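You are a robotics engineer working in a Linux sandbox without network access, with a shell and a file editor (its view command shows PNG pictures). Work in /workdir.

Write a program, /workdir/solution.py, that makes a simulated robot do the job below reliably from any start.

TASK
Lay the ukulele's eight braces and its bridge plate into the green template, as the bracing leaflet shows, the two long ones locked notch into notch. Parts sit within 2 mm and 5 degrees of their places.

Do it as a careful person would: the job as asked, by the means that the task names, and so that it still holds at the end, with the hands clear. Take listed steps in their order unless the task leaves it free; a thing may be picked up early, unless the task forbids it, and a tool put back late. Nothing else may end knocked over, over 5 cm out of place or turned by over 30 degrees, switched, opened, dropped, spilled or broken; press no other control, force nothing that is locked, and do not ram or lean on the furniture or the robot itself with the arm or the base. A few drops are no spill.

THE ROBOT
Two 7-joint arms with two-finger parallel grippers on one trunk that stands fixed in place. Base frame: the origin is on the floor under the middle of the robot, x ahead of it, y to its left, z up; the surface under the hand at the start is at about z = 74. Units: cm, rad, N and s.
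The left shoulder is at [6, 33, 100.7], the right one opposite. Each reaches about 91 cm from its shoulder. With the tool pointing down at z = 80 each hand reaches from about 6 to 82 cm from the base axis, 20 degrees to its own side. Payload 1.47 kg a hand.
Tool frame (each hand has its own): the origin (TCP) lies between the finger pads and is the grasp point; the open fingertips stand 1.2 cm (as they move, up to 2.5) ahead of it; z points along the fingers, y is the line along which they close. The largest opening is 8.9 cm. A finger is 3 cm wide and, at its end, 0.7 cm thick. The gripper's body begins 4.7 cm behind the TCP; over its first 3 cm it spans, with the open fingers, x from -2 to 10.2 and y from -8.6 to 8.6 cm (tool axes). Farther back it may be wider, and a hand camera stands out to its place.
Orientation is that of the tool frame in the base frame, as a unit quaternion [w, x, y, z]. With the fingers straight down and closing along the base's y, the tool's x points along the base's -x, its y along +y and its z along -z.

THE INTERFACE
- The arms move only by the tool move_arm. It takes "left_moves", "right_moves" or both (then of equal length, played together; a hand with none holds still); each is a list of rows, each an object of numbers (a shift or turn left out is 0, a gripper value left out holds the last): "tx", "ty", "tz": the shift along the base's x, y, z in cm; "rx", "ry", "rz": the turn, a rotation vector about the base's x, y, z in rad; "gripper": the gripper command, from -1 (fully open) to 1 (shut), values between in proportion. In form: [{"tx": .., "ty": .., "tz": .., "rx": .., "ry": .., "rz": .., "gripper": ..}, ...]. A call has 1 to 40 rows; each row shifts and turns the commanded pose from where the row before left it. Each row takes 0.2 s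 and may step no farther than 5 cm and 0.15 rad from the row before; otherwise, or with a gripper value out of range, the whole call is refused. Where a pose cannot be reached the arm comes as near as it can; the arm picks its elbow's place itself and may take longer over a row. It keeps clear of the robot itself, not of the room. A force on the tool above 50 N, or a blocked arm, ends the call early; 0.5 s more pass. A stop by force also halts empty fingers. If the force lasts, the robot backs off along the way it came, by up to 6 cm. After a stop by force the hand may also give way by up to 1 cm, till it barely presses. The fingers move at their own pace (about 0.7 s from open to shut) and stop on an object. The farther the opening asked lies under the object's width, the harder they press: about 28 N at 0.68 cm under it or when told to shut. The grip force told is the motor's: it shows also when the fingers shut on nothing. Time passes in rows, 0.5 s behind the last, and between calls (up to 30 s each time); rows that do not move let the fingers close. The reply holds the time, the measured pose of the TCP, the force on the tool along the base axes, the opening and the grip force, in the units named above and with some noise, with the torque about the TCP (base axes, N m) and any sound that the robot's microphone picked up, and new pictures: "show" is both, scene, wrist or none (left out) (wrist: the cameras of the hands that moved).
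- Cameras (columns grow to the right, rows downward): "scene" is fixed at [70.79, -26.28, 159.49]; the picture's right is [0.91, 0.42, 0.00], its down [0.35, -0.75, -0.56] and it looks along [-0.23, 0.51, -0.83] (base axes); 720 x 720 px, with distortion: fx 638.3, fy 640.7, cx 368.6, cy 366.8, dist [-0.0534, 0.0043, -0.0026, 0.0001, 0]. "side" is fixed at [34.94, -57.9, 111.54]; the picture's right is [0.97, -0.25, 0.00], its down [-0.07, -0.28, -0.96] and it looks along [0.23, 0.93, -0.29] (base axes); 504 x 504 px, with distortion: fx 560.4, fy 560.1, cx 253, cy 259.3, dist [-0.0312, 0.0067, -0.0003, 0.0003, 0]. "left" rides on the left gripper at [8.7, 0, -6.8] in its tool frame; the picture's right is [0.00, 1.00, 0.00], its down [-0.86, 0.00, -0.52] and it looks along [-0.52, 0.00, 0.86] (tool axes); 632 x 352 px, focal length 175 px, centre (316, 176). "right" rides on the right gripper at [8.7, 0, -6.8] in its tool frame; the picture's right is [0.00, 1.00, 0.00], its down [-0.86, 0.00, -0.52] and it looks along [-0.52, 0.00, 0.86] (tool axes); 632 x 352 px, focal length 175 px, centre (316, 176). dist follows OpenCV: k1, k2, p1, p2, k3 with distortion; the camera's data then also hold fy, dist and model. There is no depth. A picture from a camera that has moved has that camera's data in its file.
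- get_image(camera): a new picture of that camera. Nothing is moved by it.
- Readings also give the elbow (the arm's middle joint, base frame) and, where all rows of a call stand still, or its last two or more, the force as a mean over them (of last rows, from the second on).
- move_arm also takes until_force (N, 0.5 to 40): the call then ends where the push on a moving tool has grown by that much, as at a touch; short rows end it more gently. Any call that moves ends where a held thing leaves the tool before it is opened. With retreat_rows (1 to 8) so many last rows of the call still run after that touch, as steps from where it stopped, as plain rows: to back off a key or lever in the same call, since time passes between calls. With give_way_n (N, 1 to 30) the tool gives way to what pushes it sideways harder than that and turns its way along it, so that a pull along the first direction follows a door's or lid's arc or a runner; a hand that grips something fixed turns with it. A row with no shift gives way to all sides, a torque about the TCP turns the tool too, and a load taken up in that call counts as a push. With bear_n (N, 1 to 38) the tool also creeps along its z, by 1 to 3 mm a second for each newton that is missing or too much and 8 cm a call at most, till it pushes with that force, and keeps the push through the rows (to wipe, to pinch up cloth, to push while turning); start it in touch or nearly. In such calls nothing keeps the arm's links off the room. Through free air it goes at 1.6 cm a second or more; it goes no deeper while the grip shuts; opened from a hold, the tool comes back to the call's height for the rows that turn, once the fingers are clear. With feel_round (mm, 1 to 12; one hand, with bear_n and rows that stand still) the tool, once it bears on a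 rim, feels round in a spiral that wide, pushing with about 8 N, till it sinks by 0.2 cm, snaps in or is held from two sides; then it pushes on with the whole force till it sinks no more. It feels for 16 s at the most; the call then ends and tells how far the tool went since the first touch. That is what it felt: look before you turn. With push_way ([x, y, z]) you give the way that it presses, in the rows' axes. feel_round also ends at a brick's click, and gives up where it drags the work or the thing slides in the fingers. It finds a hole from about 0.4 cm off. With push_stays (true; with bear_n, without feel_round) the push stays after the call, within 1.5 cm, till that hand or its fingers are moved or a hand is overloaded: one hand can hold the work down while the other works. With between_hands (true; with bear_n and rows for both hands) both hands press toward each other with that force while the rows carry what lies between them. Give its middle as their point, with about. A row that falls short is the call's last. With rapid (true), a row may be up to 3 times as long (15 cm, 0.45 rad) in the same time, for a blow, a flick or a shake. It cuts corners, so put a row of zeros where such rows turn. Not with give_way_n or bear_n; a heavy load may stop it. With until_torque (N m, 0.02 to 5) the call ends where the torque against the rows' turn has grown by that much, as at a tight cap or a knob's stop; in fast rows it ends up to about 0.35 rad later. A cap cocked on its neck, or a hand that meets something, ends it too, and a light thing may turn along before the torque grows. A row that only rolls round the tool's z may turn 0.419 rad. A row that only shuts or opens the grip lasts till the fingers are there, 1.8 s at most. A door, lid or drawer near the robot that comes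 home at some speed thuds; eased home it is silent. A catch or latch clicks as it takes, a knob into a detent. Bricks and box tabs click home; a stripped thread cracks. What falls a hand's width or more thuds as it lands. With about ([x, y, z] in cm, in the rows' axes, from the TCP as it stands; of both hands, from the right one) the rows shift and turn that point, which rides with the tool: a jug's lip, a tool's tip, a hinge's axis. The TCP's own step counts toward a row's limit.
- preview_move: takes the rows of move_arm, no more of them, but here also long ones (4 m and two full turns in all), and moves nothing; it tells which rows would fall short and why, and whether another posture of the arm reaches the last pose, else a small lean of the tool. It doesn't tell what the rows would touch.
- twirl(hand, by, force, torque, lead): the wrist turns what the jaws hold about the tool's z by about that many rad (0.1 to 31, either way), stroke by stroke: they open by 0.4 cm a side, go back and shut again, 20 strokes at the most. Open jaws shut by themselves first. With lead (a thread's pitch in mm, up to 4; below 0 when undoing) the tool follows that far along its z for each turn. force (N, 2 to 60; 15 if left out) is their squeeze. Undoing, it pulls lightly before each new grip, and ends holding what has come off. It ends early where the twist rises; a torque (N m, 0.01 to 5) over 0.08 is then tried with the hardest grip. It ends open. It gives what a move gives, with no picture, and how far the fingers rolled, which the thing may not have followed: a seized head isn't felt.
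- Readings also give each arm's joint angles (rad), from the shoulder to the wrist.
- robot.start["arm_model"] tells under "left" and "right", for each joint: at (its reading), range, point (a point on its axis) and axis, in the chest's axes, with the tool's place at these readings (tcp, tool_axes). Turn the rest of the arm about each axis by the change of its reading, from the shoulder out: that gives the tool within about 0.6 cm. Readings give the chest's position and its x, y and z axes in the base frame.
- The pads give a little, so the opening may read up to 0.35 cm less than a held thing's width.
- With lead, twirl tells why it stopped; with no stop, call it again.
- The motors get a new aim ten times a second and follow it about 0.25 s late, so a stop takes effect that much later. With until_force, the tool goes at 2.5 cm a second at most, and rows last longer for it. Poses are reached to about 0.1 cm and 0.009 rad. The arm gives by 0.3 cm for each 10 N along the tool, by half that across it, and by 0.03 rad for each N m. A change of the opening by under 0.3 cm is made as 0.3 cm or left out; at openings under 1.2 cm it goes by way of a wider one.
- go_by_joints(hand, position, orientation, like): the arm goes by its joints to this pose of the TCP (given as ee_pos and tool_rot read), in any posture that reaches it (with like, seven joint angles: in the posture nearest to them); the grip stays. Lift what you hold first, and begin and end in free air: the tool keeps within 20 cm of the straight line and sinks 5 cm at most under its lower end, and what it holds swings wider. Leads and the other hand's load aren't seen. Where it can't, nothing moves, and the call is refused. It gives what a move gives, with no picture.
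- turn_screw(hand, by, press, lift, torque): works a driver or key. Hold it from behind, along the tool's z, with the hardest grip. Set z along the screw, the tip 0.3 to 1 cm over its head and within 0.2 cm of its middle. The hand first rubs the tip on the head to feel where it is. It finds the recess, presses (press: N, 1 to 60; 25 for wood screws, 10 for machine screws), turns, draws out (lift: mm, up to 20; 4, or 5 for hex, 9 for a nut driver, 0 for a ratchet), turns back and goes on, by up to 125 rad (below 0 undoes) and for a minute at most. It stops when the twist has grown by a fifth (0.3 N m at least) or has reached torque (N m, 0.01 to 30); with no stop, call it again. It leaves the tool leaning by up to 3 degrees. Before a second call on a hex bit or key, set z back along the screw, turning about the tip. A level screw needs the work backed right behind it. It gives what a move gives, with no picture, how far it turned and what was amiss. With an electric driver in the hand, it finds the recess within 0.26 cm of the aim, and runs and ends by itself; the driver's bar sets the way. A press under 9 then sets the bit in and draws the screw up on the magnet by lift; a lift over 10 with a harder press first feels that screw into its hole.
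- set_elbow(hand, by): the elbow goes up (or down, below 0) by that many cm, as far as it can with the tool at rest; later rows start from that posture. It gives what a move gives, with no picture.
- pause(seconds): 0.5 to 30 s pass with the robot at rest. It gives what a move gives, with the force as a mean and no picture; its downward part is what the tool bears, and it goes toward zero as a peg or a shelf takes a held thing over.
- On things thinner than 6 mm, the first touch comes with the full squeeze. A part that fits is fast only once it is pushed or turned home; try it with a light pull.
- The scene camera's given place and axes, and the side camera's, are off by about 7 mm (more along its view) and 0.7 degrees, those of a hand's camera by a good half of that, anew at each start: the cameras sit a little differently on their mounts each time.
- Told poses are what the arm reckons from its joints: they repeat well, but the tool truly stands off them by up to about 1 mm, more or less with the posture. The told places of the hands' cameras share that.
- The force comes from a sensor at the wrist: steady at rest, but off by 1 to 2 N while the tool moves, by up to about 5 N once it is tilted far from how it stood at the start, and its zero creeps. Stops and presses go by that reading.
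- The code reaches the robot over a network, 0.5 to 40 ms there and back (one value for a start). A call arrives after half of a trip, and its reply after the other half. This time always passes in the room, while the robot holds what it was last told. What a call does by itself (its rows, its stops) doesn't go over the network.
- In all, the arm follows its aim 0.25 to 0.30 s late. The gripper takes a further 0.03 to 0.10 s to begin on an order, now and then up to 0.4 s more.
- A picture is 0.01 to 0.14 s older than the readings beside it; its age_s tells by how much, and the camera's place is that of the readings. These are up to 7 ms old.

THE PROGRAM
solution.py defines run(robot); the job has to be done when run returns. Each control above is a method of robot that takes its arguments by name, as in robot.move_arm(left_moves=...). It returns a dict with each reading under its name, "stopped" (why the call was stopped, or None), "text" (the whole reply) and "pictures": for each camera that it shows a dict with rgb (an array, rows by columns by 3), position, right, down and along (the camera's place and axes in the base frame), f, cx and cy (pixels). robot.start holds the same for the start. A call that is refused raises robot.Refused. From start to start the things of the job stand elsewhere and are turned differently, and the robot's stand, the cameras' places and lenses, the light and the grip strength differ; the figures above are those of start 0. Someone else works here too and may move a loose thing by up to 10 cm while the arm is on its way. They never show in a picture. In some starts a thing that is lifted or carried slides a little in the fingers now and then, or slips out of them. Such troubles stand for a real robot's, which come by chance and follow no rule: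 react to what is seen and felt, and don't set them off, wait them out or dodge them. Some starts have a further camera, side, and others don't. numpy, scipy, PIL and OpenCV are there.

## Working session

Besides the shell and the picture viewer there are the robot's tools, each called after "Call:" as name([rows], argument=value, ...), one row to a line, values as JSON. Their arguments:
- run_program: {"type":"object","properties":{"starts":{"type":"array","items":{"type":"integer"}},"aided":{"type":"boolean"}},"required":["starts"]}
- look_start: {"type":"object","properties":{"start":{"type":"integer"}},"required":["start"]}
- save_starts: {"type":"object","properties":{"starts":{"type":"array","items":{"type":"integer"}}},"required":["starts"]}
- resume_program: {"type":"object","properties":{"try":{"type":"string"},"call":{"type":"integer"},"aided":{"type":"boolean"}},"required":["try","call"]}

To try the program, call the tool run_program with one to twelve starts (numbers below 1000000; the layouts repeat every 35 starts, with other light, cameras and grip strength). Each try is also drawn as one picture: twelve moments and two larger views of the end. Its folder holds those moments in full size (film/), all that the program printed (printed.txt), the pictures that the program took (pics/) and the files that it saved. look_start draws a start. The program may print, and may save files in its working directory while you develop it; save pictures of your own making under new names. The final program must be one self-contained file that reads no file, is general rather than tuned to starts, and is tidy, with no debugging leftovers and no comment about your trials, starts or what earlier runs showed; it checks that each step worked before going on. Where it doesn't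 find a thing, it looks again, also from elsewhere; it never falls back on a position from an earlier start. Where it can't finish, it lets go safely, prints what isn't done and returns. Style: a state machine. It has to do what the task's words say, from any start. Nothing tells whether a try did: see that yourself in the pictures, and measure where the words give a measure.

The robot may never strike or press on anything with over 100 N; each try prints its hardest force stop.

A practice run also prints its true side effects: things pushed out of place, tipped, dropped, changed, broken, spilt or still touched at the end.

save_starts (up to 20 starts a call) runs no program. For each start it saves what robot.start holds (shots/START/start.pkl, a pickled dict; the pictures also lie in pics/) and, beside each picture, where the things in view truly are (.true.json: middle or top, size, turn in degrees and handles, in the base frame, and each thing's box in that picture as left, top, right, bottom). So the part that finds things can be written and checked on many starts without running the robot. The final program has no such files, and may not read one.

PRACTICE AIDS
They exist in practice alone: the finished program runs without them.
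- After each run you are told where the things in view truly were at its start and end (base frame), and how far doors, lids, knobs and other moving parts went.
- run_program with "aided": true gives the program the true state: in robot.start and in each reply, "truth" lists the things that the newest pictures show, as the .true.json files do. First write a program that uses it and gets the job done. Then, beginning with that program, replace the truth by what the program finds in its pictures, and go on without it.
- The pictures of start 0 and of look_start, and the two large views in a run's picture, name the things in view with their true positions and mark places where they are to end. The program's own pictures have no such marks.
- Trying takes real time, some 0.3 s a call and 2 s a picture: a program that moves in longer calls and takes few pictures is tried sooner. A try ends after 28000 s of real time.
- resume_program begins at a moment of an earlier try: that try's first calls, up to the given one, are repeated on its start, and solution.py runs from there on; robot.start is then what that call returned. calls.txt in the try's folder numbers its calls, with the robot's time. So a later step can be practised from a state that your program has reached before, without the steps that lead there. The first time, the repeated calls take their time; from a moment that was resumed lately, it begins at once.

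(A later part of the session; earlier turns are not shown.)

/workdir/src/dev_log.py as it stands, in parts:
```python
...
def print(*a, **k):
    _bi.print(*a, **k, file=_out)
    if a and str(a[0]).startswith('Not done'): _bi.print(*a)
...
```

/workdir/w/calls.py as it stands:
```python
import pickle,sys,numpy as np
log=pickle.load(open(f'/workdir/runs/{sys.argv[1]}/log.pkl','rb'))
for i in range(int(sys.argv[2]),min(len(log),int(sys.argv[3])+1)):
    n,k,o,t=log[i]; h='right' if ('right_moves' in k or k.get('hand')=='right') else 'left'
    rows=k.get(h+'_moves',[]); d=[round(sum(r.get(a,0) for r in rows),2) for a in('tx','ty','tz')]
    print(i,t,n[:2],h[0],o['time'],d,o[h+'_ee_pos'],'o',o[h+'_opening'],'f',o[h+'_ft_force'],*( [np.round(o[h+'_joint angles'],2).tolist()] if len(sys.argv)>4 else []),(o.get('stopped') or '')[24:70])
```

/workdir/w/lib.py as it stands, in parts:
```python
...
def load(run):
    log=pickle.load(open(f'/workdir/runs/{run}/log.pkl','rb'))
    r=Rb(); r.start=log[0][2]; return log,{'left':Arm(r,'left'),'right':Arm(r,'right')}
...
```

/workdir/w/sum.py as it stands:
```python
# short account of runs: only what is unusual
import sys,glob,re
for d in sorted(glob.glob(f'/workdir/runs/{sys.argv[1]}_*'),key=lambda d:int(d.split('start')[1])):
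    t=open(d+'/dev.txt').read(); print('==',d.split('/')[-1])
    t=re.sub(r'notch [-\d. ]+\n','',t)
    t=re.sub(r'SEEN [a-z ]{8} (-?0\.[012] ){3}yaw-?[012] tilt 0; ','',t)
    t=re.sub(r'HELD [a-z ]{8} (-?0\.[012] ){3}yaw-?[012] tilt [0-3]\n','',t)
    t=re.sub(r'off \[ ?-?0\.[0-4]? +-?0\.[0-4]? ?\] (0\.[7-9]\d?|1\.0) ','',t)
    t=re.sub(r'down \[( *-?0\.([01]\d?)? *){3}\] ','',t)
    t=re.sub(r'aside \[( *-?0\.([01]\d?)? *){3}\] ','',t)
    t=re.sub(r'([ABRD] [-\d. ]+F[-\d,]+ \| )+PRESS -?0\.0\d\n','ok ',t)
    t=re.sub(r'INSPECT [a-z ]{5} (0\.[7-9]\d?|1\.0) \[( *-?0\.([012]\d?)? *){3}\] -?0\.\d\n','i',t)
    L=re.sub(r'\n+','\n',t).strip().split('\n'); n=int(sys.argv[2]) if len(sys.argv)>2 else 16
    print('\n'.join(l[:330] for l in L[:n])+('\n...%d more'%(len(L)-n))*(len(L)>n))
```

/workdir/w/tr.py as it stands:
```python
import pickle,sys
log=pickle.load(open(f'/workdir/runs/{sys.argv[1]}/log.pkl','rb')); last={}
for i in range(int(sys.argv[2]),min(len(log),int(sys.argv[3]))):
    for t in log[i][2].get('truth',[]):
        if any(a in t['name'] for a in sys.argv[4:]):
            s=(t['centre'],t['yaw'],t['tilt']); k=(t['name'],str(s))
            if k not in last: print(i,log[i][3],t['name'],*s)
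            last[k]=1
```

Call:
run_program(starts=[2,8,27,9,10,12,15,13], aided=true)

```text
start 2: the program ran to its end; ended at 570 s after 303 calls; force stops 0; side effects: none; picture: runs/021_start2/film.png
truly, at the start (base frame, cm): lower cross brace middle [67.1, 59.0, 74.7], turned 8.0 degrees; upper cross brace middle [52.4, 55.0, 74.7], turned 0.0 degrees; transverse bar middle [60.4, 50.7, 74.8], turned 3.0 degrees; neck brace middle [50.6, 45.6, 74.4], turned 11.0 degrees; long tone bar middle [48.4, -0.3, 74.6], turned -9.0 degrees; short tone bar middle [55.9, -6.2, 74.6], turned -167.0 degrees; finger brace middle [57.5, 4.6, 74.5], turned 12.0 degrees; finger brace middle [73.6, -14.8, 74.5], turned 53.0 degrees; bridge plate middle [68.4, -0.5, 75.0], turned -2.0 degrees; white plug middle [52.0, -18.4, 74.5], turned 90.0 degrees; plate rest middle [68.4, -0.5, 74.4], turned -92.0 degrees; white plug middle [52.0, -22.6, 74.5], turned 90.0 degrees; white lead middle [62.0, -20.4, 74.2]
truly, at the end (base frame, cm): lower cross brace middle [63.4, 24.3, 76.6], turned -45.0 degrees; upper cross brace middle [60.6, 24.3, 76.6], turned -135.0 degrees; transverse bar middle [62.1, 36.7, 76.6], turned 0.0 degrees; neck brace middle [62.0, 39.5, 76.2], turned 0.0 degrees; long tone bar middle [61.7, 14.7, 76.5], turned -14.0 degrees; short tone bar middle [61.5, 11.3, 76.4], turned -14.0 degrees; finger brace middle [69.4, 21.9, 76.4], turned -135.0 degrees; finger brace middle [54.6, 21.9, 76.4], turned 136.0 degrees; bridge plate middle [62.0, 19.9, 76.1], turned -90.0 degrees; yellow lead middle [51.1, -41.0, 74.2]; yellow plug middle [48.9, -31.9, 74.5], turned 0.0 degrees; yellow plug middle [53.1, -31.9, 74.5], turned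 0.0 degrees; white plug middle [52.0, -22.6, 74.5], turned 90.0 degrees; white plug middle [52.0, -18.4, 74.5], turned 90.0 degrees; bracing leaflet middle [86.6, 24.9, 87.3], turned -88.0 degrees; white lead middle [62.0, -20.4, 74.2]

start 8: the program ran to its end; ended at 544 s after 286 calls; force stops 0; side effects: none; picture: runs/021_start8/film.png
truly, at the start (base frame, cm): lower cross brace middle [49.8, 57.5, 74.7], turned -2.0 degrees; upper cross brace middle [63.7, 53.9, 74.7], turned -2.0 degrees; transverse bar middle [60.9, 50.5, 74.8], turned -1.0 degrees; neck brace middle [67.0, 45.4, 74.4], turned -1.0 degrees; long tone bar middle [70.0, -2.3, 74.6], turned -89.0 degrees; short tone bar middle [53.5, -2.8, 74.6], turned -166.0 degrees; finger brace middle [63.1, 0.0, 74.5], turned -34.0 degrees; finger brace middle [57.4, 4.5, 74.5], turned -11.0 degrees; bridge plate middle [64.4, -9.4, 75.0], turned -22.0 degrees; white plug middle [52.0, -18.4, 74.5], turned 90.0 degrees; plate rest middle [64.4, -9.4, 74.4], turned -112.0 degrees; white plug middle [52.0, -22.6, 74.5], turned 90.0 degrees; white lead middle [62.0, -20.5, 74.2]; yellow plug middle [48.9, -32.0, 74.5], turned 0.0 degrees; yellow plug middle [53.1, -32.0, 74.5], turned 0.0 degrees
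truly, at the end (base frame, cm): lower cross brace middle [63.4, 24.2, 76.6], turned -45.0 degrees; upper cross brace middle [60.6, 24.2, 76.6], turned -135.0 degrees; transverse bar middle [62.1, 36.7, 76.6], turned 0.0 degrees; neck brace middle [62.1, 39.4, 76.2], turned 0.0 degrees; long tone bar middle [61.6, 14.7, 76.5], turned -14.0 degrees; short tone bar middle [61.5, 11.3, 76.4], turned -14.0 degrees; finger brace middle [54.6, 21.9, 76.4], turned -46.0 degrees; finger brace middle [69.4, 21.8, 76.4], turned 45.0 degrees; bridge plate middle [62.1, 19.9, 76.1], turned -90.0 degrees; yellow lead middle [51.0, -41.0, 74.2]; yellow plug middle [48.9, -32.0, 74.5], turned 0.0 degrees; yellow plug middle [53.1, -32.0, 74.5], turned 0.0 degrees; white plug middle [52.0, -22.6, 74.5], turned 90.0 degrees; white plug middle [52.0, -18.4, 74.5], turned 90.0 degrees; bracing leaflet middle [87.6, 29.8, 87.3], turned -90.0 degrees; white lead middle [62.0, -20.5, 74.2]

start 27: the program ran to its end; ended at 532 s after 276 calls; force stops 0; side effects: none; picture: runs/021_start27/film.png
truly, at the start (base frame, cm): lower cross brace middle [57.8, 64.8, 74.7], turned 11.0 degrees; upper cross brace middle [57.0, 60.1, 74.7], turned -1.0 degrees; transverse bar middle [64.9, 55.4, 74.8], turned -7.0 degrees; neck brace middle [48.4, 52.5, 74.4], turned -30.0 degrees; long tone bar middle [57.9, -4.2, 74.6], turned -109.0 degrees; short tone bar middle [50.2, 6.7, 74.6], turned 17.0 degrees; finger brace middle [41.3, 29.2, 74.5], turned -83.0 degrees; finger brace middle [81.8, 3.6, 74.5], turned 87.0 degrees; bridge plate middle [67.2, -1.7, 75.0], turned 18.0 degrees; white plug middle [52.0, -13.4, 74.5], turned 90.0 degrees; plate rest middle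 [67.2, -1.7, 74.4], turned -72.0 degrees; white plug middle [52.0, -17.6, 74.5], turned 90.0 degrees; white lead middle [62.0, -15.4, 74.2]; yellow plug middle [48.9, -26.9, 74.5], turned 0.0 degrees; yellow plug middle [53.1, -26.9, 74.5], turned 0.0 degrees
truly, at the end (base frame, cm): lower cross brace middle [63.4, 29.3, 76.6], turned -45.0 degrees; upper cross brace middle [60.6, 29.2, 76.6], turned -135.0 degrees; transverse bar middle [62.0, 41.8, 76.6], turned 0.0 degrees; neck brace middle [62.0, 44.4, 76.2], turned 0.0 degrees; long tone bar middle [61.7, 19.7, 76.5], turned -14.0 degrees; short tone bar middle [61.4, 16.3, 76.4], turned 166.0 degrees; finger brace middle [69.4, 26.9, 76.4], turned 45.0 degrees; finger brace middle [54.6, 26.9, 76.4], turned 135.0 degrees; bridge plate middle [61.9, 24.9, 76.1], turned -90.0 degrees; yellow lead middle [51.1, -36.0, 74.2]; yellow plug middle [48.9, -26.9, 74.5], turned 0.0 degrees; yellow plug middle [53.1, -26.9, 74.5], turned 0.0 degrees; bracing leaflet middle [87.4, 36.8, 87.3], turned -90.0 degrees; white plug middle [52.0, -17.6, 74.5], turned 90.0 degrees; white plug middle [52.0, -13.4, 74.5], turned 90.0 degrees; white lead middle [62.0, -15.4, 74.2]

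start 9: the program ran to its end; ended at 517 s after 270 calls; force stops 0; side effects: none; picture: runs/021_start9/film.png
truly, at the start (base frame, cm): lower cross brace middle [70.9, 61.2, 74.7], turned -176.0 degrees; upper cross brace middle [60.5, 54.1, 74.7], turned -4.0 degrees; transverse bar middle [58.1, 50.5, 74.8], turned -4.0 degrees; neck brace middle [59.8, 46.2, 74.4], turned -10.0 degrees; long tone bar middle [40.2, 0.4, 74.6], turned 94.0 degrees; short tone bar middle [64.6, -4.4, 74.6], turned -87.0 degrees; finger brace middle [55.5, -9.8, 74.5], turned 42.0 degrees; finger brace middle [74.9, -2.1, 74.5], turned 169.0 degrees; bridge plate middle [80.9, -2.8, 75.0], turned -13.0 degrees; white plug middle [52.0, -18.4, 74.5], turned 90.0 degrees; white plug middle [52.0, -22.6, 74.5], turned 90.0 degrees; white lead middle [62.0, -20.4, 74.2]; yellow plug middle [48.9, -31.9, 74.5], turned 0.0 degrees; yellow plug middle [53.1, -31.9, 74.5], turned 0.0 degrees; yellow lead middle [51.1, -41.0, 74.2]; plate rest middle [80.9, -2.8, 74.4], turned -103.0 degrees
truly, at the end (base frame, cm): lower cross brace middle [63.4, 24.3, 76.6], turned -45.0 degrees; upper cross brace middle [60.5, 24.3, 76.6], turned -135.0 degrees; transverse bar middle [62.0, 36.8, 76.6], turned 0.0 degrees; neck brace middle [62.0, 39.5, 76.2], turned 0.0 degrees; long tone bar middle [61.6, 14.7, 76.5], turned 166.0 degrees; short tone bar middle [61.5, 11.3, 76.4], turned -14.0 degrees; finger brace middle [69.4, 21.8, 76.4], turned -135.0 degrees; finger brace middle [54.6, 21.9, 76.4], turned 135.0 degrees; bridge plate middle [61.9, 19.9, 76.1], turned -90.0 degrees; yellow lead middle [51.1, -41.0, 74.2]; yellow plug middle [48.9, -31.9, 74.5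], turned 0.0 degrees; yellow plug middle [53.1, -31.9, 74.5], turned 0.0 degrees; white plug middle [52.0, -22.6, 74.5], turned 90.0 degrees; bracing leaflet middle [85.9, 25.9, 87.3], turned -89.0 degrees; white plug middle [52.0, -18.4, 74.5], turned 90.0 degrees; white lead middle [62.0, -20.4, 74.2]

start 10: the program ran to its end; ended at 484 s after 250 calls; force stops 0; side effects: none; picture: runs/021_start10/film.png
truly, at the start (base frame, cm): lower cross brace middle [59.9, 59.1, 74.7], turned -6.0 degrees; upper cross brace middle [63.2, 54.8, 74.7], turned 5.0 degrees; transverse bar middle [59.5, 50.7, 74.8], turned -1.0 degrees; neck brace middle [56.6, 46.5, 74.4], turned -5.0 degrees; long tone bar middle [45.8, 2.5, 74.6], turned 14.0 degrees; short tone bar middle [46.0, 23.4, 74.6], turned -84.0 degrees; finger brace middle [65.7, 2.5, 74.5], turned 29.0 degrees; finger brace middle [74.9, 4.1, 74.5], turned -173.0 degrees; bridge plate middle [68.5, -7.8, 75.0], turned 2.0 degrees; white plug middle [52.0, -18.4, 74.5], turned 90.0 degrees; white plug middle [52.0, -22.6, 74.5], turned 90.0 degrees; plate rest middle [68.5, -7.8, 74.4], turned -88.0 degrees; white lead middle [62.0, -20.5, 74.2]; yellow plug middle [48.9, -32.0, 74.5], turned 0.0 degrees; yellow plug middle [53.1, -32.0, 74.5], turned 0.0 degrees
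truly, at the end (base frame, cm): lower cross brace middle [63.4, 24.2, 76.6], turned -45.0 degrees; upper cross brace middle [60.6, 24.2, 76.6], turned -135.0 degrees; transverse bar middle [62.1, 36.7, 76.6], turned 0.0 degrees; neck brace middle [62.1, 39.4, 76.2], turned 0.0 degrees; long tone bar middle [61.7, 14.7, 76.5], turned 166.0 degrees; short tone bar middle [61.5, 11.3, 76.4], turned -14.0 degrees; finger brace middle [69.4, 21.9, 76.4], turned -135.0 degrees; finger brace middle [54.6, 21.9, 76.4], turned -45.0 degrees; bridge plate middle [62.0, 19.9, 76.1], turned -90.0 degrees; yellow lead middle [51.0, -41.0, 74.2]; yellow plug middle [48.9, -32.0, 74.5], turned 0.0 degrees; yellow plug middle [53.1, -32.0, 74.5], turned 0.0 degrees; white plug middle [52.0, -22.6, 74.5], turned 90.0 degrees; white plug middle [52.0, -18.4, 74.5], turned 90.0 degrees; bracing leaflet middle [88.3, 27.7, 87.3], turned -90.0 degrees; white lead middle [62.0, -20.5, 74.2]

start 12: the program ran to its end; ended at 511 s after 270 calls; force stops 0; side effects: none; picture: runs/021_start12/film.png
truly, at the start (base frame, cm): lower cross brace middle [64.2, 59.5, 74.7], turned 3.0 degrees; upper cross brace middle [64.4, 54.9, 74.7], turned -7.0 degrees; transverse bar middle [60.5, 50.4, 74.8], turned -2.0 degrees; neck brace middle [56.4, 46.4, 74.4], turned 8.0 degrees; long tone bar middle [49.7, -10.5, 74.6], turned -175.0 degrees; short tone bar middle [43.1, 7.4, 74.6], turned 130.0 degrees; finger brace middle [75.3, -7.1, 74.5], turned 25.0 degrees; finger brace middle [65.9, -9.3, 74.5], turned -13.0 degrees; bridge plate middle [57.6, -1.2, 75.0], turned -29.0 degrees; white plug middle [52.0, -18.4, 74.5], turned 90.0 degrees; plate rest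 middle [57.6, -1.2, 74.4], turned -119.0 degrees; white plug middle [52.0, -22.6, 74.5], turned 90.0 degrees; yellow plug middle [48.9, -31.9, 74.5], turned 0.0 degrees; white lead middle [62.0, -20.4, 74.2]; yellow plug middle [53.1, -31.9, 74.5], turned 0.0 degrees; bracing leaflet middle [87.1, 27.2, 87.3], turned -89.0 degrees
truly, at the end (base frame, cm): lower cross brace middle [63.4, 24.2, 76.6], turned -45.0 degrees; upper cross brace middle [60.6, 24.2, 76.6], turned -135.0 degrees; transverse bar middle [62.1, 36.8, 76.6], turned 0.0 degrees; neck brace middle [62.0, 39.4, 76.2], turned 0.0 degrees; long tone bar middle [61.7, 14.7, 76.5], turned -14.0 degrees; short tone bar middle [61.5, 11.3, 76.4], turned 166.0 degrees; finger brace middle [54.6, 21.9, 76.4], turned 135.0 degrees; finger brace middle [69.4, 21.9, 76.4], turned 45.0 degrees; bridge plate middle [62.1, 19.9, 76.1], turned -90.0 degrees; yellow lead middle [51.1, -41.0, 74.2]; yellow plug middle [48.9, -31.9, 74.5], turned 0.0 degrees; yellow plug middle [53.1, -31.9, 74.5], turned 0.0 degrees; white plug middle [52.0, -22.6, 74.5], turned 90.0 degrees; white plug middle [52.0, -18.4, 74.5], turned 90.0 degrees; bracing leaflet middle [87.1, 27.2, 87.3], turned -89.0 degrees; white lead middle [62.0, -20.4, 74.2]

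start 15: the program ran to its end; ended at 576 s after 302 calls; force stops 0; side effects: none; picture: runs/021_start15/film.png
truly, at the start (base frame, cm): lower cross brace middle [66.3, 58.8, 74.7], turned 11.0 degrees; upper cross brace middle [59.6, 54.1, 74.7], turned 3.0 degrees; transverse bar middle [58.0, 50.5, 74.8], turned -4.0 degrees; neck brace middle [67.5, 45.5, 74.4], turned 13.0 degrees; long tone bar middle [37.8, 4.5, 74.6], turned 104.0 degrees; short tone bar middle [44.7, 4.9, 74.6], turned 116.0 degrees; finger brace middle [72.1, 0.4, 74.5], turned -64.0 degrees; finger brace middle [77.5, -7.9, 74.5], turned -45.0 degrees; bridge plate middle [63.6, -2.2, 75.0], turned 28.0 degrees; white plug middle [52.0, -18.4, 74.5], turned 90.0 degrees; plate rest middle [63.6, -2.2, 74.4], turned -62.0 degrees; white plug middle [52.0, -22.6, 74.5], turned 90.0 degrees; white lead middle [62.0, -20.5, 74.2]; yellow plug middle [48.9, -32.0, 74.5], turned 0.0 degrees; yellow plug middle [53.1, -32.0, 74.5], turned 0.0 degrees
truly, at the end (base frame, cm): lower cross brace middle [63.4, 24.3, 76.6], turned -45.0 degrees; upper cross brace middle [60.6, 24.3, 76.6], turned -135.0 degrees; transverse bar middle [62.0, 36.7, 76.6], turned 0.0 degrees; neck brace middle [62.1, 39.4, 76.2], turned 0.0 degrees; long tone bar middle [61.7, 14.7, 76.5], turned 166.0 degrees; short tone bar middle [61.5, 11.3, 76.4], turned 166.0 degrees; finger brace middle [69.4, 21.8, 76.4], turned 46.0 degrees; finger brace middle [54.6, 21.9, 76.4], turned -44.0 degrees; bridge plate middle [62.0, 19.9, 76.1], turned -90.0 degrees; yellow lead middle [51.0, -41.0, 74.2]; yellow plug middle [48.9, -32.0, 74.5], turned 0.0 degrees; yellow plug middle [53.1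, -32.0, 74.5], turned 0.0 degrees; white plug middle [52.0, -22.6, 74.5], turned 90.0 degrees; white plug middle [52.0, -18.4, 74.5], turned 90.0 degrees; bracing leaflet middle [86.7, 24.4, 87.3], turned -90.0 degrees; white lead middle [62.0, -20.5, 74.2]

start 13: the program ran to its end; ended at 952 s after 478 calls; force stops 0; side effects: none; picture: runs/021_start13/film.png
truly, at the start (base frame, cm): lower cross brace middle [59.5, 66.3, 74.7], turned 179.0 degrees; upper cross brace middle [67.0, 60.2, 74.7], turned 11.0 degrees; transverse bar middle [61.2, 55.1, 74.8], turned 2.0 degrees; neck brace middle [63.3, 50.1, 74.4], turned -2.0 degrees; long tone bar middle [58.3, 5.6, 74.6], turned 23.0 degrees; short tone bar middle [48.1, -2.9, 74.6], turned -172.0 degrees; finger brace middle [64.3, -2.9, 74.5], turned 126.0 degrees; finger brace middle [37.5, 25.3, 74.5], turned -44.0 degrees; bridge plate middle [69.7, -2.0, 75.0], turned 10.0 degrees; white plug middle [52.0, -13.4, 74.5], turned 90.0 degrees; white plug middle [52.0, -17.6, 74.5], turned 90.0 degrees; yellow plug middle [48.9, -26.9, 74.5], turned 0.0 degrees; white lead middle [62.0, -15.4, 74.2]; yellow plug middle [53.1, -26.9, 74.5], turned 0.0 degrees
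truly, at the end (base frame, cm): lower cross brace middle [63.4, 29.2, 76.6], turned -45.0 degrees; upper cross brace middle [60.6, 29.2, 76.6], turned -135.0 degrees; transverse bar middle [62.0, 41.8, 76.6], turned 0.0 degrees; neck brace middle [62.0, 44.4, 76.2], turned 0.0 degrees; long tone bar middle [61.7, 19.7, 76.5], turned 166.0 degrees; short tone bar middle [61.5, 16.4, 76.4], turned -14.0 degrees; finger brace middle [54.6, 26.8, 76.4], turned 135.0 degrees; finger brace middle [69.4, 26.9, 76.4], turned 45.0 degrees; bridge plate middle [62.1, 24.9, 76.1], turned -90.0 degrees; yellow lead middle [51.1, -36.0, 74.2]; yellow plug middle [48.9, -26.9, 74.5], turned 0.0 degrees; yellow plug middle [53.1, -26.9, 74.5], turned 0.0 degrees; bracing leaflet middle [85.6, 29.2, 87.3], turned -90.0 degrees; white plug middle [52.0, -17.6, 74.5], turned 90.0 degrees; white plug middle [52.0, -13.4, 74.5], turned 90.0 degrees; white lead middle [62.0, -15.4, 74.2]
Not done: could not keep track of the bridge plate. Not laid: bridge plate
```

```bash
cd /workdir && python3 w/sum.py 021
```

```text
== 021_start2
ok ok ok ok off [-0.1  0. ] 0.67 ok ok ok 
> 193 set_aside finger bra down [-0.2  -0.16 -0.05] A -0.56 -0.02 0.32 F0,1,-1 | B -0.60 0.03 0.33 F0,-0,0 | R -0.68 0.07 0.24 F0,-0,3 | 
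> 217 withdraw finger bra 
> 218 set_aside finger bra PRESS 0.02
PRESS -0.02
ok 
> 264 set_aside finger bra ok INSPECT finge 1.0 [ 0.03 -0.08 -0.06] 1.0
iiiiiiii
== 021_start8
ok ok 
> 81 drag neck brace N9.3 n9.2 DRAG [1.3 1.5 0. ] [ 1.4  1.4 -0. ] [-2.64 -2.73  9.23]
ok ok 
> 135 set_aside bridge pla STOP 136 set_aside stopped in row 5 (right hand): the held thing left the tool; the commanded pose is now the measured one
> 136 dropped bridge pla 
> 138 lost bridge pla TRUE [53.8, -8.2, 74.7] 160.0 171 FOUND   [53.9 -8.1 74.2] -110 0 0.85 
off [ 0. -0.] 0.67 SEEN bridge p 0.1 -0.0 0.5 yaw0 tilt 171; ok ok 
> 183 search None ok 
> 230 set_aside finger bra ok ok iiiiiiiii
== 021_start9
SEEN lower cr -0.3 0.2 -0.1 yaw0 tilt 0; 
> 39 set_aside lower cros ok ok ok ok off [-0.   0.2] 0.51 SEEN bridge p -0.0 -0.3 -0.0 yaw-1 tilt 0; 
> 143 set_aside bridge pla ok ok ok ok 
> 241 set_aside finger bra ok iiiiiiiii
== 021_start10
ok ok ok ok SEEN bridge p 0.3 -0.1 -0.1 yaw0 tilt 0; 
> 123 set_aside bridge pla ok ok ok ok 
> 216 set_aside finger bra ok iiiiiiiii
== 021_start12
> 41 set_aside lower cros ok ok ok ok ok ok ok 
> 198 set_aside finger bra ok SEEN finger b -0.0 0.3 -0.0 yaw1 tilt 0; 
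> 234 set_aside finger bra ok iiiiiiiii
== 021_start13
> 36 set_aside lower cros STOP 37 set_aside stopped in row 11 (left hand): the held thing left the tool; the commanded pose is now the measured one
> 37 dropped lower cros 
> 39 lost lower cros TRUE [45.3, 53.1, 74.3] 171.0 90 FOUND   [67.  60.  74.6] 10 0 1.0 FOUND  lying [45.2 53.  74.2] -9 0 0.87 
SEEN lower cr 0.2 0.1 0.1 yaw0 tilt 90; 
> 48 hand_over lower cros MET True 0.7 [-0.05 -0.41  0.56] time: 136.8
left_ee_pos: [40.58, 1.9, 81.47]
left_tool_rot: [0.381, 0.924, 0.0, 0.001]
left_ft_force: [0.0, -0.6, -0.3]
left_mean force: [0.26, -0.55,
> 60 set_aside lower cros REFUSED approach go_by_joints it found no way there; nothing moved
ok A -0.57 -0.21 2.14 F0,0,1 | 
> 111 withdraw upper cros 
> 112 set_aside upper cros PRESS -0.06
A -0.54 -0.21 1.99 F1,-0,1 | 
> 134 withdraw upper cros 
> 135 set_aside upper cros PRESS -0.07
...41 more
== 021_start15
STOP 38 take stopped in row 2 (left hand): the arm was blocked; the commanded pose is now the measured one
down [ 0.04 -0.11  3.35] 
> 39 missed lower cros 
> 40 lost lower cros TRUE [66.3, 58.8, 74.7] 11.0 0 FOUND   [66.3 58.7 74.8] 12 0 1.0 FOUND   [59.6 53.9 74.8] 4 0 1.0 
STOP 44 approach stopped in row 18 (left hand): the arm was blocked; the commanded pose is now the measured one
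NOT ARRIVED [65.44 58.05 81.86] (array([65.36210486, 58.52013431, 81.53714228]), 3.3462638400036884, (0.0, 0.0)) time: 105.0
left_ee_pos: [65.44, 58.05, 81.86]
left_tool_rot: [0.0, 0.995, 0.098, -0.002]
left_ft_force: [0.1, -0.4, 0.2]
left_ft_torque: [0.03, 0.01, 0.0]
left_opening: 1.47
left_grasp_force: 0.1
lef
A -0.66 0.21 0.52 F0,-0,1 | 
> 57 withdraw lower cros 
> 58 set_aside lower cros A -0.58 0.08 0.48 F-0,-0,1 | 
...4 more
== 021_start27
SEEN lower cr 0.3 0.0 -0.0 yaw0 tilt 0; ok ok ok ok ok ok ok 
> 204 set_aside finger bra NOT ARRIVED [41.57 28.41 90.23] (array([ 42., -42.,  95.]), np.float64(-1.5707963267948966), (0.0, 0.0)) time: 409.3
left_ee_pos: [55.93, 40.66, 91.99]
left_tool_rot: [0.005, 0.71, 0.704, 0.007]
left_ft_force: [-0.1, -0.3, 0.3]
left_ft_torque: [0.04, 0.0, -0.01]
left_opening: 0.0
left_grasp_force: 22.6
l
ok 
> 241 set_aside finger bra ok iiiiiiiii
```

```bash
cd /workdir && python3 w/sum.py 021 70 | sed -n '/start13/,/start27/p' | tail -n +14 | cut -c1-260 | grep -v "^left_\|^lef$"; python3 w/tr.py 021_start8 128 300 "bridge plate" | head -20
```

```text
> 112 set_aside upper cros PRESS -0.06
A -0.54 -0.21 1.99 F1,-0,1 | 
> 134 withdraw upper cros 
> 135 set_aside upper cros PRESS -0.07
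ok 
> 170 drag neck brace N9.8 n8.4 DRAG [-0.3  1.   0. ] [ 0.   0.7 -0.1] [ 0.73 -3.49  8.39]
ok ok 
> 226 set_aside bridge pla STOP 240 lay_plate stopped in row 2 (left hand): the held thing left the tool; the commanded pose is now the measured one
> 240 dropped bridge pla PRESS 0.09
ok ok 
> 303 set_aside finger bra ok SEEN finger b 0.0 -0.3 0.1 yaw1 tilt 0; ok iiiiINSPECT bridg 0.08 [ 0.51  0.01 -0.04] 0.3
iiiiPRESS 0.33
SEEN bridge p -0.1 -0.7 0.0 yaw1 tilt 12; STOP 368 take stopped in row 2 (left hand): the held thing left the tool; the commanded pose is now the measured one
WRONG WIDTH 0.0
> 369 missed bridge pla 
> 370 lost bridge pla TRUE [62.0, 25.0, 76.1] -90.0 0 FOUND stray  [62.  24.9 76.3] -1 15 0.78 
SEEN bridge p 0.0 0.0 -0.3 yaw1 tilt 0; down [0.04 0.01 1.09] 
> 380 missed bridge pla 
> 381 lost bridge pla TRUE [62.0, 25.0, 76.1] -90.0 0 FOUND stray  [62.  24.9 76. ] -1 15 0.78 
down [0.06 0.   1.43] 
> 388 missed bridge pla 
> 389 lost bridge pla TRUE [62.0, 25.0, 76.1] -90.0 0 FOUND stray  [61.7 24.9 76.3] -1 15 0.73 
SEEN bridge p 0.3 0.0 -0.2 yaw1 tilt 0; down [0.03 0.05 1.09] 
> 397 missed bridge pla 
> 398 lost bridge pla TRUE [62.0, 25.0, 76.1] -90.0 0 FOUND stray  [61.6 24.9 76.4] -1 14 0.78 
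SEEN bridge p 0.4 0.0 -0.3 yaw1 tilt 0; down [0.1  0.01 1.05] 
> 406 missed bridge pla 
> 407 lost bridge pla TRUE [62.0, 25.0, 76.1] -90.0 0 FOUND stray  [61.8 24.9 76.1] -1 1 0.77 
> 416 drag bridge pla N10.0 n8.2 DRAG [-0.5 -0.9  0. ] [-0.2 -0.5 -0. ] [1.81 3.86 8.18]
> 423 lost bridge pla TRUE [62.0, 24.9, 76.1] -90.0 0 FOUND stray  [61.9 24.9 76. ] -1 14 0.74 
down [ 0.06 -0.03  0.38] WRONG WIDTH 0.0
> 434 missed bridge pla 
> 435 lost bridge pla TRUE [62.1, 24.9, 76.1] -90.0 0 FOUND stray  [61.9 24.8 76.1] -1 2 0.75 
down [ 0.06 -0.03  1.38] 
> 446 missed bridge pla 
> 447 lost bridge pla TRUE [62.1, 24.9, 76.1] -90.0 0 FOUND stray  [61.6 24.9 76. ] -1 15 0.69 
SEEN bridge p 0.5 -0.0 0.1 yaw1 tilt 0; down [-0.02 -0.06  1.45] 
> 454 missed bridge pla 
> 455 lost bridge pla TRUE [62.1, 24.9, 76.1] -90.0 0 FOUND stray  [61.9 24.9 76. ] -1 14 0.71 
down [-0.01 -0.18  1.48] 
> 462 missed bridge pla 
> 463 lost bridge pla TRUE [62.1, 24.9, 76.1] -90.0 0 FOUND stray  [61.9 24.8 76.1] -1 2 0.76 
down [0.01 0.04 1.31] 
> 475 missed bridge pla 
> 476 lost bridge pla Not done: could not keep track of the bridge plate. Not laid: bridge plate
== 021_start15
STOP 38 take stopped in row 2 (left hand): the arm was blocked; the commanded pose is now the measured one
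down [ 0.04 -0.11  3.35] 
> 39 missed lower cros 
> 40 lost lower cros TRUE [66.3, 58.8, 74.7] 11.0 0 FOUND   [66.3 58.7 74.8] 12 0 1.0 FOUND   [59.6 53.9 74.8] 4 0 1.0 
STOP 44 approach stopped in row 18 (left hand): the arm was blocked; the commanded pose is now the measured one
NOT ARRIVED [65.44 58.05 81.86] (array([65.36210486, 58.52013431, 81.53714228]), 3.3462638400036884, (0.0, 0.0)) time: 105.0
A -0.66 0.21 0.52 F0,-0,1 | 
> 57 withdraw lower cros 
> 58 set_aside lower cros A -0.58 0.08 0.48 F-0,-0,1 | 
> 75 withdraw lower cros 
> 76 set_aside lower cros ok ok ok ok ok ok ok 
> 234 set_aside finger bra ok 
> 269 set_aside finger bra ok iiiiiiiii
== 021_start27
128 press bridge plate [64.4, -9.4, 75.0] -22.0 0
134 take bridge plate [64.6, -9.5, 75.0] -22.0 0
135 take bridge plate [64.6, -9.5, 76.9] -22.0 0
136 set_aside bridge plate [53.8, -8.2, 74.7] 160.0 171
146 take bridge plate [53.9, -8.2, 74.7] 160.0 171
147 take bridge plate [53.9, -8.2, 76.6] 160.0 171
148 align bridge plate [54.0, -8.2, 79.8] 160.0 171
149 align bridge plate [53.8, -8.2, 79.8] 160.0 171
150 align bridge plate [62.2, 19.8, 79.8] -90.0 171
151 lay_plate bridge plate [62.1, 19.3, 77.8] -90.0 171
152 lay_plate bridge plate [62.3, 19.2, 77.5] -90.0 171
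153 lay_plate bridge plate [62.3, 19.2, 76.9] -90.0 171
154 lay_plate bridge plate [62.3, 19.3, 76.3] -90.0 168
155 lay_plate bridge plate [62.1, 19.9, 76.1] -90.0 180
```

```bash
cd /workdir && python3 w/calls.py 021_start13 108 112 | cut -c1-135; python3 w/calls.py 021_start13 131 135| cut -c1-135; python3 w/calls.py 021_start15 54 58| cut -c1-135; python3 w/calls.py 021_start15 72 76| cut -c1-135; python3 w/calls.py 021_start2 212 218| cut -c1-135; python3 w/calls.py 021_start15 36 48 j| cut -c1-190; python3 w/tr.py 021_start13 236 250 "bridge plate"; python3 w/tr.py 021_start13 355 372 "bridge plate"; python3 - <<'EOF'
import pickle
log=pickle.load(open('/workdir/runs/021_start27/log.pkl','rb'))
for i in range(205,220):
    n,k,o,t=log[i]
    if 'right_moves' in k or k.get('hand')=='right': print(i,t,n,o['right_ee_pos'],o['right_joint angles'],o['text'].split('\n')[-1][:200] if 'reach' in o['text'] else '')
EOF
```

```text
108 lock mo l 245.7 [-0.03, -0.06, -0.3] [60.4, 28.73, 81.25] o 0.67 f [-0.5, -0.3, 0.3] 
109 lock mo l 247.7 [0.0, 0.0, -2.93] [60.4, 28.7, 80.74] o 0.67 f [-0.3, -0.4, 1.1] and): the force on the tool changed by as much
110 lock mo l 248.5 [0.0, 0.0, -0.15] [60.43, 28.7, 80.65] o 0.7 f [-0.6, 0.1, 3.2] 
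111 lock mo l 250.8 [0.49, -0.5, -0.0] [60.83, 28.2, 80.51] o 0.7 f [-2.5, 0.3, 0.7] 
112 withdraw mo l 253.2 [0.0, 0.0, 2.5] [60.87, 28.12, 83.09] o 0.7 f [-0.1, -0.3, 0.1] 
131 lock mo l 285.4 [-0.03, 0.05, -0.3] [60.24, 28.62, 81.12] o 0.67 f [-0.4, -0.3, 0.6] 
132 lock mo l 287.5 [0.0, 0.0, -2.93] [60.31, 28.62, 80.54] o 0.67 f [-0.6, -0.4, 0.7] and): the force on the tool changed by as much
133 lock mo l 288.2 [0.0, 0.0, -0.15] [60.32, 28.63, 80.51] o 0.67 f [-0.3, -0.1, 2.1] 
134 lock mo l 290.6 [0.49, -0.5, -0.0] [60.68, 28.15, 80.36] o 0.7 f [-1.7, 0.3, 0.6] 
135 withdraw mo l 293.0 [0.0, 0.0, 2.5] [60.75, 28.03, 82.97] o 0.67 f [-0.4, -0.6, 0.0] 
54 insert mo l 122.6 [-0.66, 0.09, -1.79] [62.05, 24.96, 80.22] o 0.69 f [0.6, -0.2, 0.5] 
55 insert mo l 123.4 [0.01, 0.03, -0.3] [62.03, 25.09, 79.92] o 0.69 f [0.1, 0.1, 0.4] 
56 insert mo l 125.1 [0.0, 0.0, -1.42] [62.02, 25.05, 79.36] o 0.69 f [0.0, -0.4, 0.8] and): the force on the tool changed by as much
57 insert mo l 127.9 [-0.56, -0.57, 0.0] [61.51, 24.48, 79.33] o 0.71 f [1.6, 0.4, 2.5] 
58 withdraw mo l 130.3 [0.0, 0.0, 2.5] [61.43, 24.52, 81.69] o 0.71 f [0.2, -0.3, 0.5] 
72 insert mo l 154.9 [-0.67, 0.08, -1.82] [62.9, 24.29, 80.29] o 0.71 f [-0.2, 0.3, 0.2] 
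73 insert mo l 155.7 [-0.02, -0.09, -0.3] [62.78, 24.13, 80.01] o 0.71 f [-0.1, -0.5, 0.3] 
74 insert mo l 157.7 [0.0, 0.0, -1.42] [62.82, 24.11, 79.37] o 0.71 f [-0.4, -0.2, 0.6] and): the force on the tool changed by as much
75 insert mo l 160.4 [-0.56, -0.57, 0.0] [62.4, 23.64, 79.36] o 0.71 f [0.4, 1.7, 3.6] 
76 withdraw mo l 162.8 [0.0, 0.0, 2.5] [62.29, 23.59, 81.66] o 0.69 f [0.2, -0.4, 0.0] 
212 insert mo l 405.3 [0.0, 0.08, -0.3] [70.14, 22.09, 79.82] o 0.59 f [-0.2, -0.3, -0.4] 
213 insert mo l 407.7 [0.0, 0.0, -1.38] [70.23, 22.0, 79.03] o 0.59 f [0.8, -1.0, -1.0] hand): the force on the tool changed by as muc
214 insert mo l 409.2 [0.57, -0.56, 0.0] [70.28, 22.04, 79.0] o 0.59 f [0.2, -0.3, 0.4] and): the force on the tool changed by as much
215 insert mo l 410.4 [0.56, -0.56, 0.0] [70.3, 21.98, 79.04] o 0.59 f [-0.1, -0.1, 0.3] and): the force on the tool changed by as much
216 insert mo l 413.2 [-0.45, 0.45, 0.06] [69.96, 22.41, 79.01] o 0.59 f [-0.2, -0.1, 3.3] 
217 insert mo l 416.5 [-0.77, -0.78, 0.0] [69.29, 21.84, 78.91] o 0.59 f [3.6, 2.2, 1.6] 
218 withdraw mo l 418.9 [0.0, 0.0, 2.5] [68.99, 21.61, 81.23] o 0.59 f [-0.1, -0.3, -0.5] 
36 approach go l 84.8 [0, 0, 0] [68.99, 46.78, 82.91] o 0.0 f [1.1, -1.6, 1.6] [0.09, 0.96, -0.09, 1.13, -0.69, 1.38, 2.11] 
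37 approach mo l 88.8 [-5.55, 11.32, -1.31] [63.36, 57.98, 81.57] o 1.89 f [0.1, -0.6, 0.3] [-0.74, 0.74, 0.44, 1.5, -0.35, 0.98, -0.0] 
38 take mo l 89.9 [-0.14, 0.1, -2.1] [63.29, 58.09, 81.0] o 1.89 f [-0.2, -0.5, 0.6] [-0.74, 0.74, 0.44, 1.51, -0.35, 0.96, -0.0] and): the arm was blocked; the commanded pose 
39 take mo l 91.0 [-0.04, 0.08, -3.95] [63.29, 58.06, 80.4] o 1.89 f [0.2, 0.1, 0.8] [-0.74, 0.75, 0.43, 1.51, -0.36, 0.95, 0.0] and): the arm was blocked; the commanded pose 
40 missed mo l 91.8 [-0.04, 0.11, 1.15] [63.29, 58.15, 81.62] o 1.89 f [0.2, -1.0, 0.1] [-0.74, 0.73, 0.44, 1.51, -0.35, 0.97, -0.01] 
41 lost mo l 93.2 [0, 0, 0] [63.28, 58.15, 81.61] o 0.0 f [0.3, -0.4, 0.0] [-0.74, 0.73, 0.44, 1.51, -0.35, 0.97, -0.01] 
42 lost mo l 98.0 [5.19, -7.8, 7.42] [68.48, 50.38, 89.03] o 0.0 f [-0.1, 0.2, 0.7] [-0.38, 0.7, 0.16, 1.28, -0.11, 1.17, 1.62] 
43 find_notch mo l 100.8 [0.38, -3.76, -9.16] [68.87, 46.63, 79.8] o 0.0 f [1.0, -1.8, 1.9] [0.1, 1.0, -0.12, 1.15, -0.67, 1.32, 2.14] 
44 approach mo l 105.0 [-3.45, 11.9, 1.73] [65.44, 58.05, 81.86] o 1.47 f [0.1, -0.4, 0.2] [-0.69, 0.8, 0.42, 1.37, -0.34, 1.04, -0.02] hand): the arm was blocked; the commanded pose
45 approach mo l 105.8 [0.01, 0.0, 2.0] [65.5, 58.18, 83.94] o 1.47 f [-0.2, 0.1, 0.2] [-0.69, 0.78, 0.42, 1.35, -0.33, 1.08, -0.02] 
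46 approach mo l 108.8 [-13.42, -32.6, 5.42] [52.1, 25.52, 89.36] o 1.47 f [0.0, 0.4, 0.5] [-0.51, 0.1, 0.69, 2.18, -0.09, 0.88, 0.42] 
47 approach go l 110.4 [0, 0, 0] [52.0, 25.44, 89.33] o 1.47 f [0.1, 0.0, 0.4] [0.14, 0.08, 0.03, 2.17, -0.0, 0.89, 0.36] 
48 approach mo l 113.6 [13.33, 33.07, -7.74] [65.31, 58.55, 81.55] o 1.47 f [0.2, 0.0, 0.4] [-0.32, 0.77, -0.13, 1.38, 0.1, 1.0, -0.26] 
236 take bridge plate [44.4, 4.9, 74.2] 10.0 0
237 take bridge plate [44.4, 4.9, 74.2] 9.0 0
238 take bridge plate [44.3, 4.9, 76.2] 9.0 0
239 align bridge plate [61.7, 24.9, 79.3] -91.0 0
240 lay_plate bridge plate [61.7, 24.0, 76.3] -91.0 14
241 dropped bridge plate [61.7, 24.1, 76.3] -91.0 13
247 press bridge plate [61.7, 23.9, 76.2] -91.0 5
248 press bridge plate [61.7, 24.0, 76.3] -90.0 14
249 approach bridge plate [61.7, 24.2, 76.3] -90.0 12
355 inspect bridge plate [61.7, 24.2, 76.3] -90.0 12
360 press bridge plate [61.7, 24.1, 76.3] -90.0 14
367 take bridge plate [61.7, 24.3, 76.3] -90.0 12
368 take bridge plate [62.0, 24.9, 76.1] -90.0 0
369 take bridge plate [62.0, 25.0, 76.1] -90.0 0
205 set_aside move_arm [41.57, 28.66, 78.75] [1.012, 1.131, 0.082, 0.81, -0.08, 1.199, 0.942] 
206 set_aside move_arm [41.58, 28.55, 77.11] [1.011, 1.152, 0.08, 0.815, -0.08, 1.176, 0.942] 
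207 set_aside move_arm [41.54, 28.54, 76.48] [1.012, 1.161, 0.08, 0.817, -0.08, 1.166, 0.942] 
208 set_aside move_arm [41.53, 28.54, 76.48] [1.012, 1.162, 0.08, 0.817, -0.08, 1.166, 0.942] 
209 set_aside move_arm [41.62, 28.48, 80.97] [1.011, 1.105, 0.082, 0.792, -0.077, 1.248, 0.939] 
210 approach move_arm [41.57, 28.41, 90.23] [1.033, 1.173, 0.061, 0.401, -0.056, 1.567, 0.923] chest axes: [[1.0, 0.0, 0.0], [0.0, 1.0, 0.0], [0.0, 0.0, 1.0]]
211 approach move_arm [41.38, 28.2, 91.19] [1.035, 1.166, 0.059, 0.384, -0.054, 1.592, 0.923] chest axes: [[1.0, 0.0, 0.0], [0.0, 1.0, 0.0], [0.0, 0.0, 1.0]]
212 approach move_arm [50.0, 2.61, 89.25] [0.707, 0.389, -0.03, 1.751, 0.014, 1.002, 0.539] 
213 approach go_by_joints [49.99, 2.65, 89.25] [0.707, 0.389, -0.03, 1.749, 0.014, 1.004, 0.539] 
214 approach move_arm [42.04, -42.02, 95.03] [0.309, -0.356, -0.51, 2.4, -0.197, 1.066, -1.648] 
```

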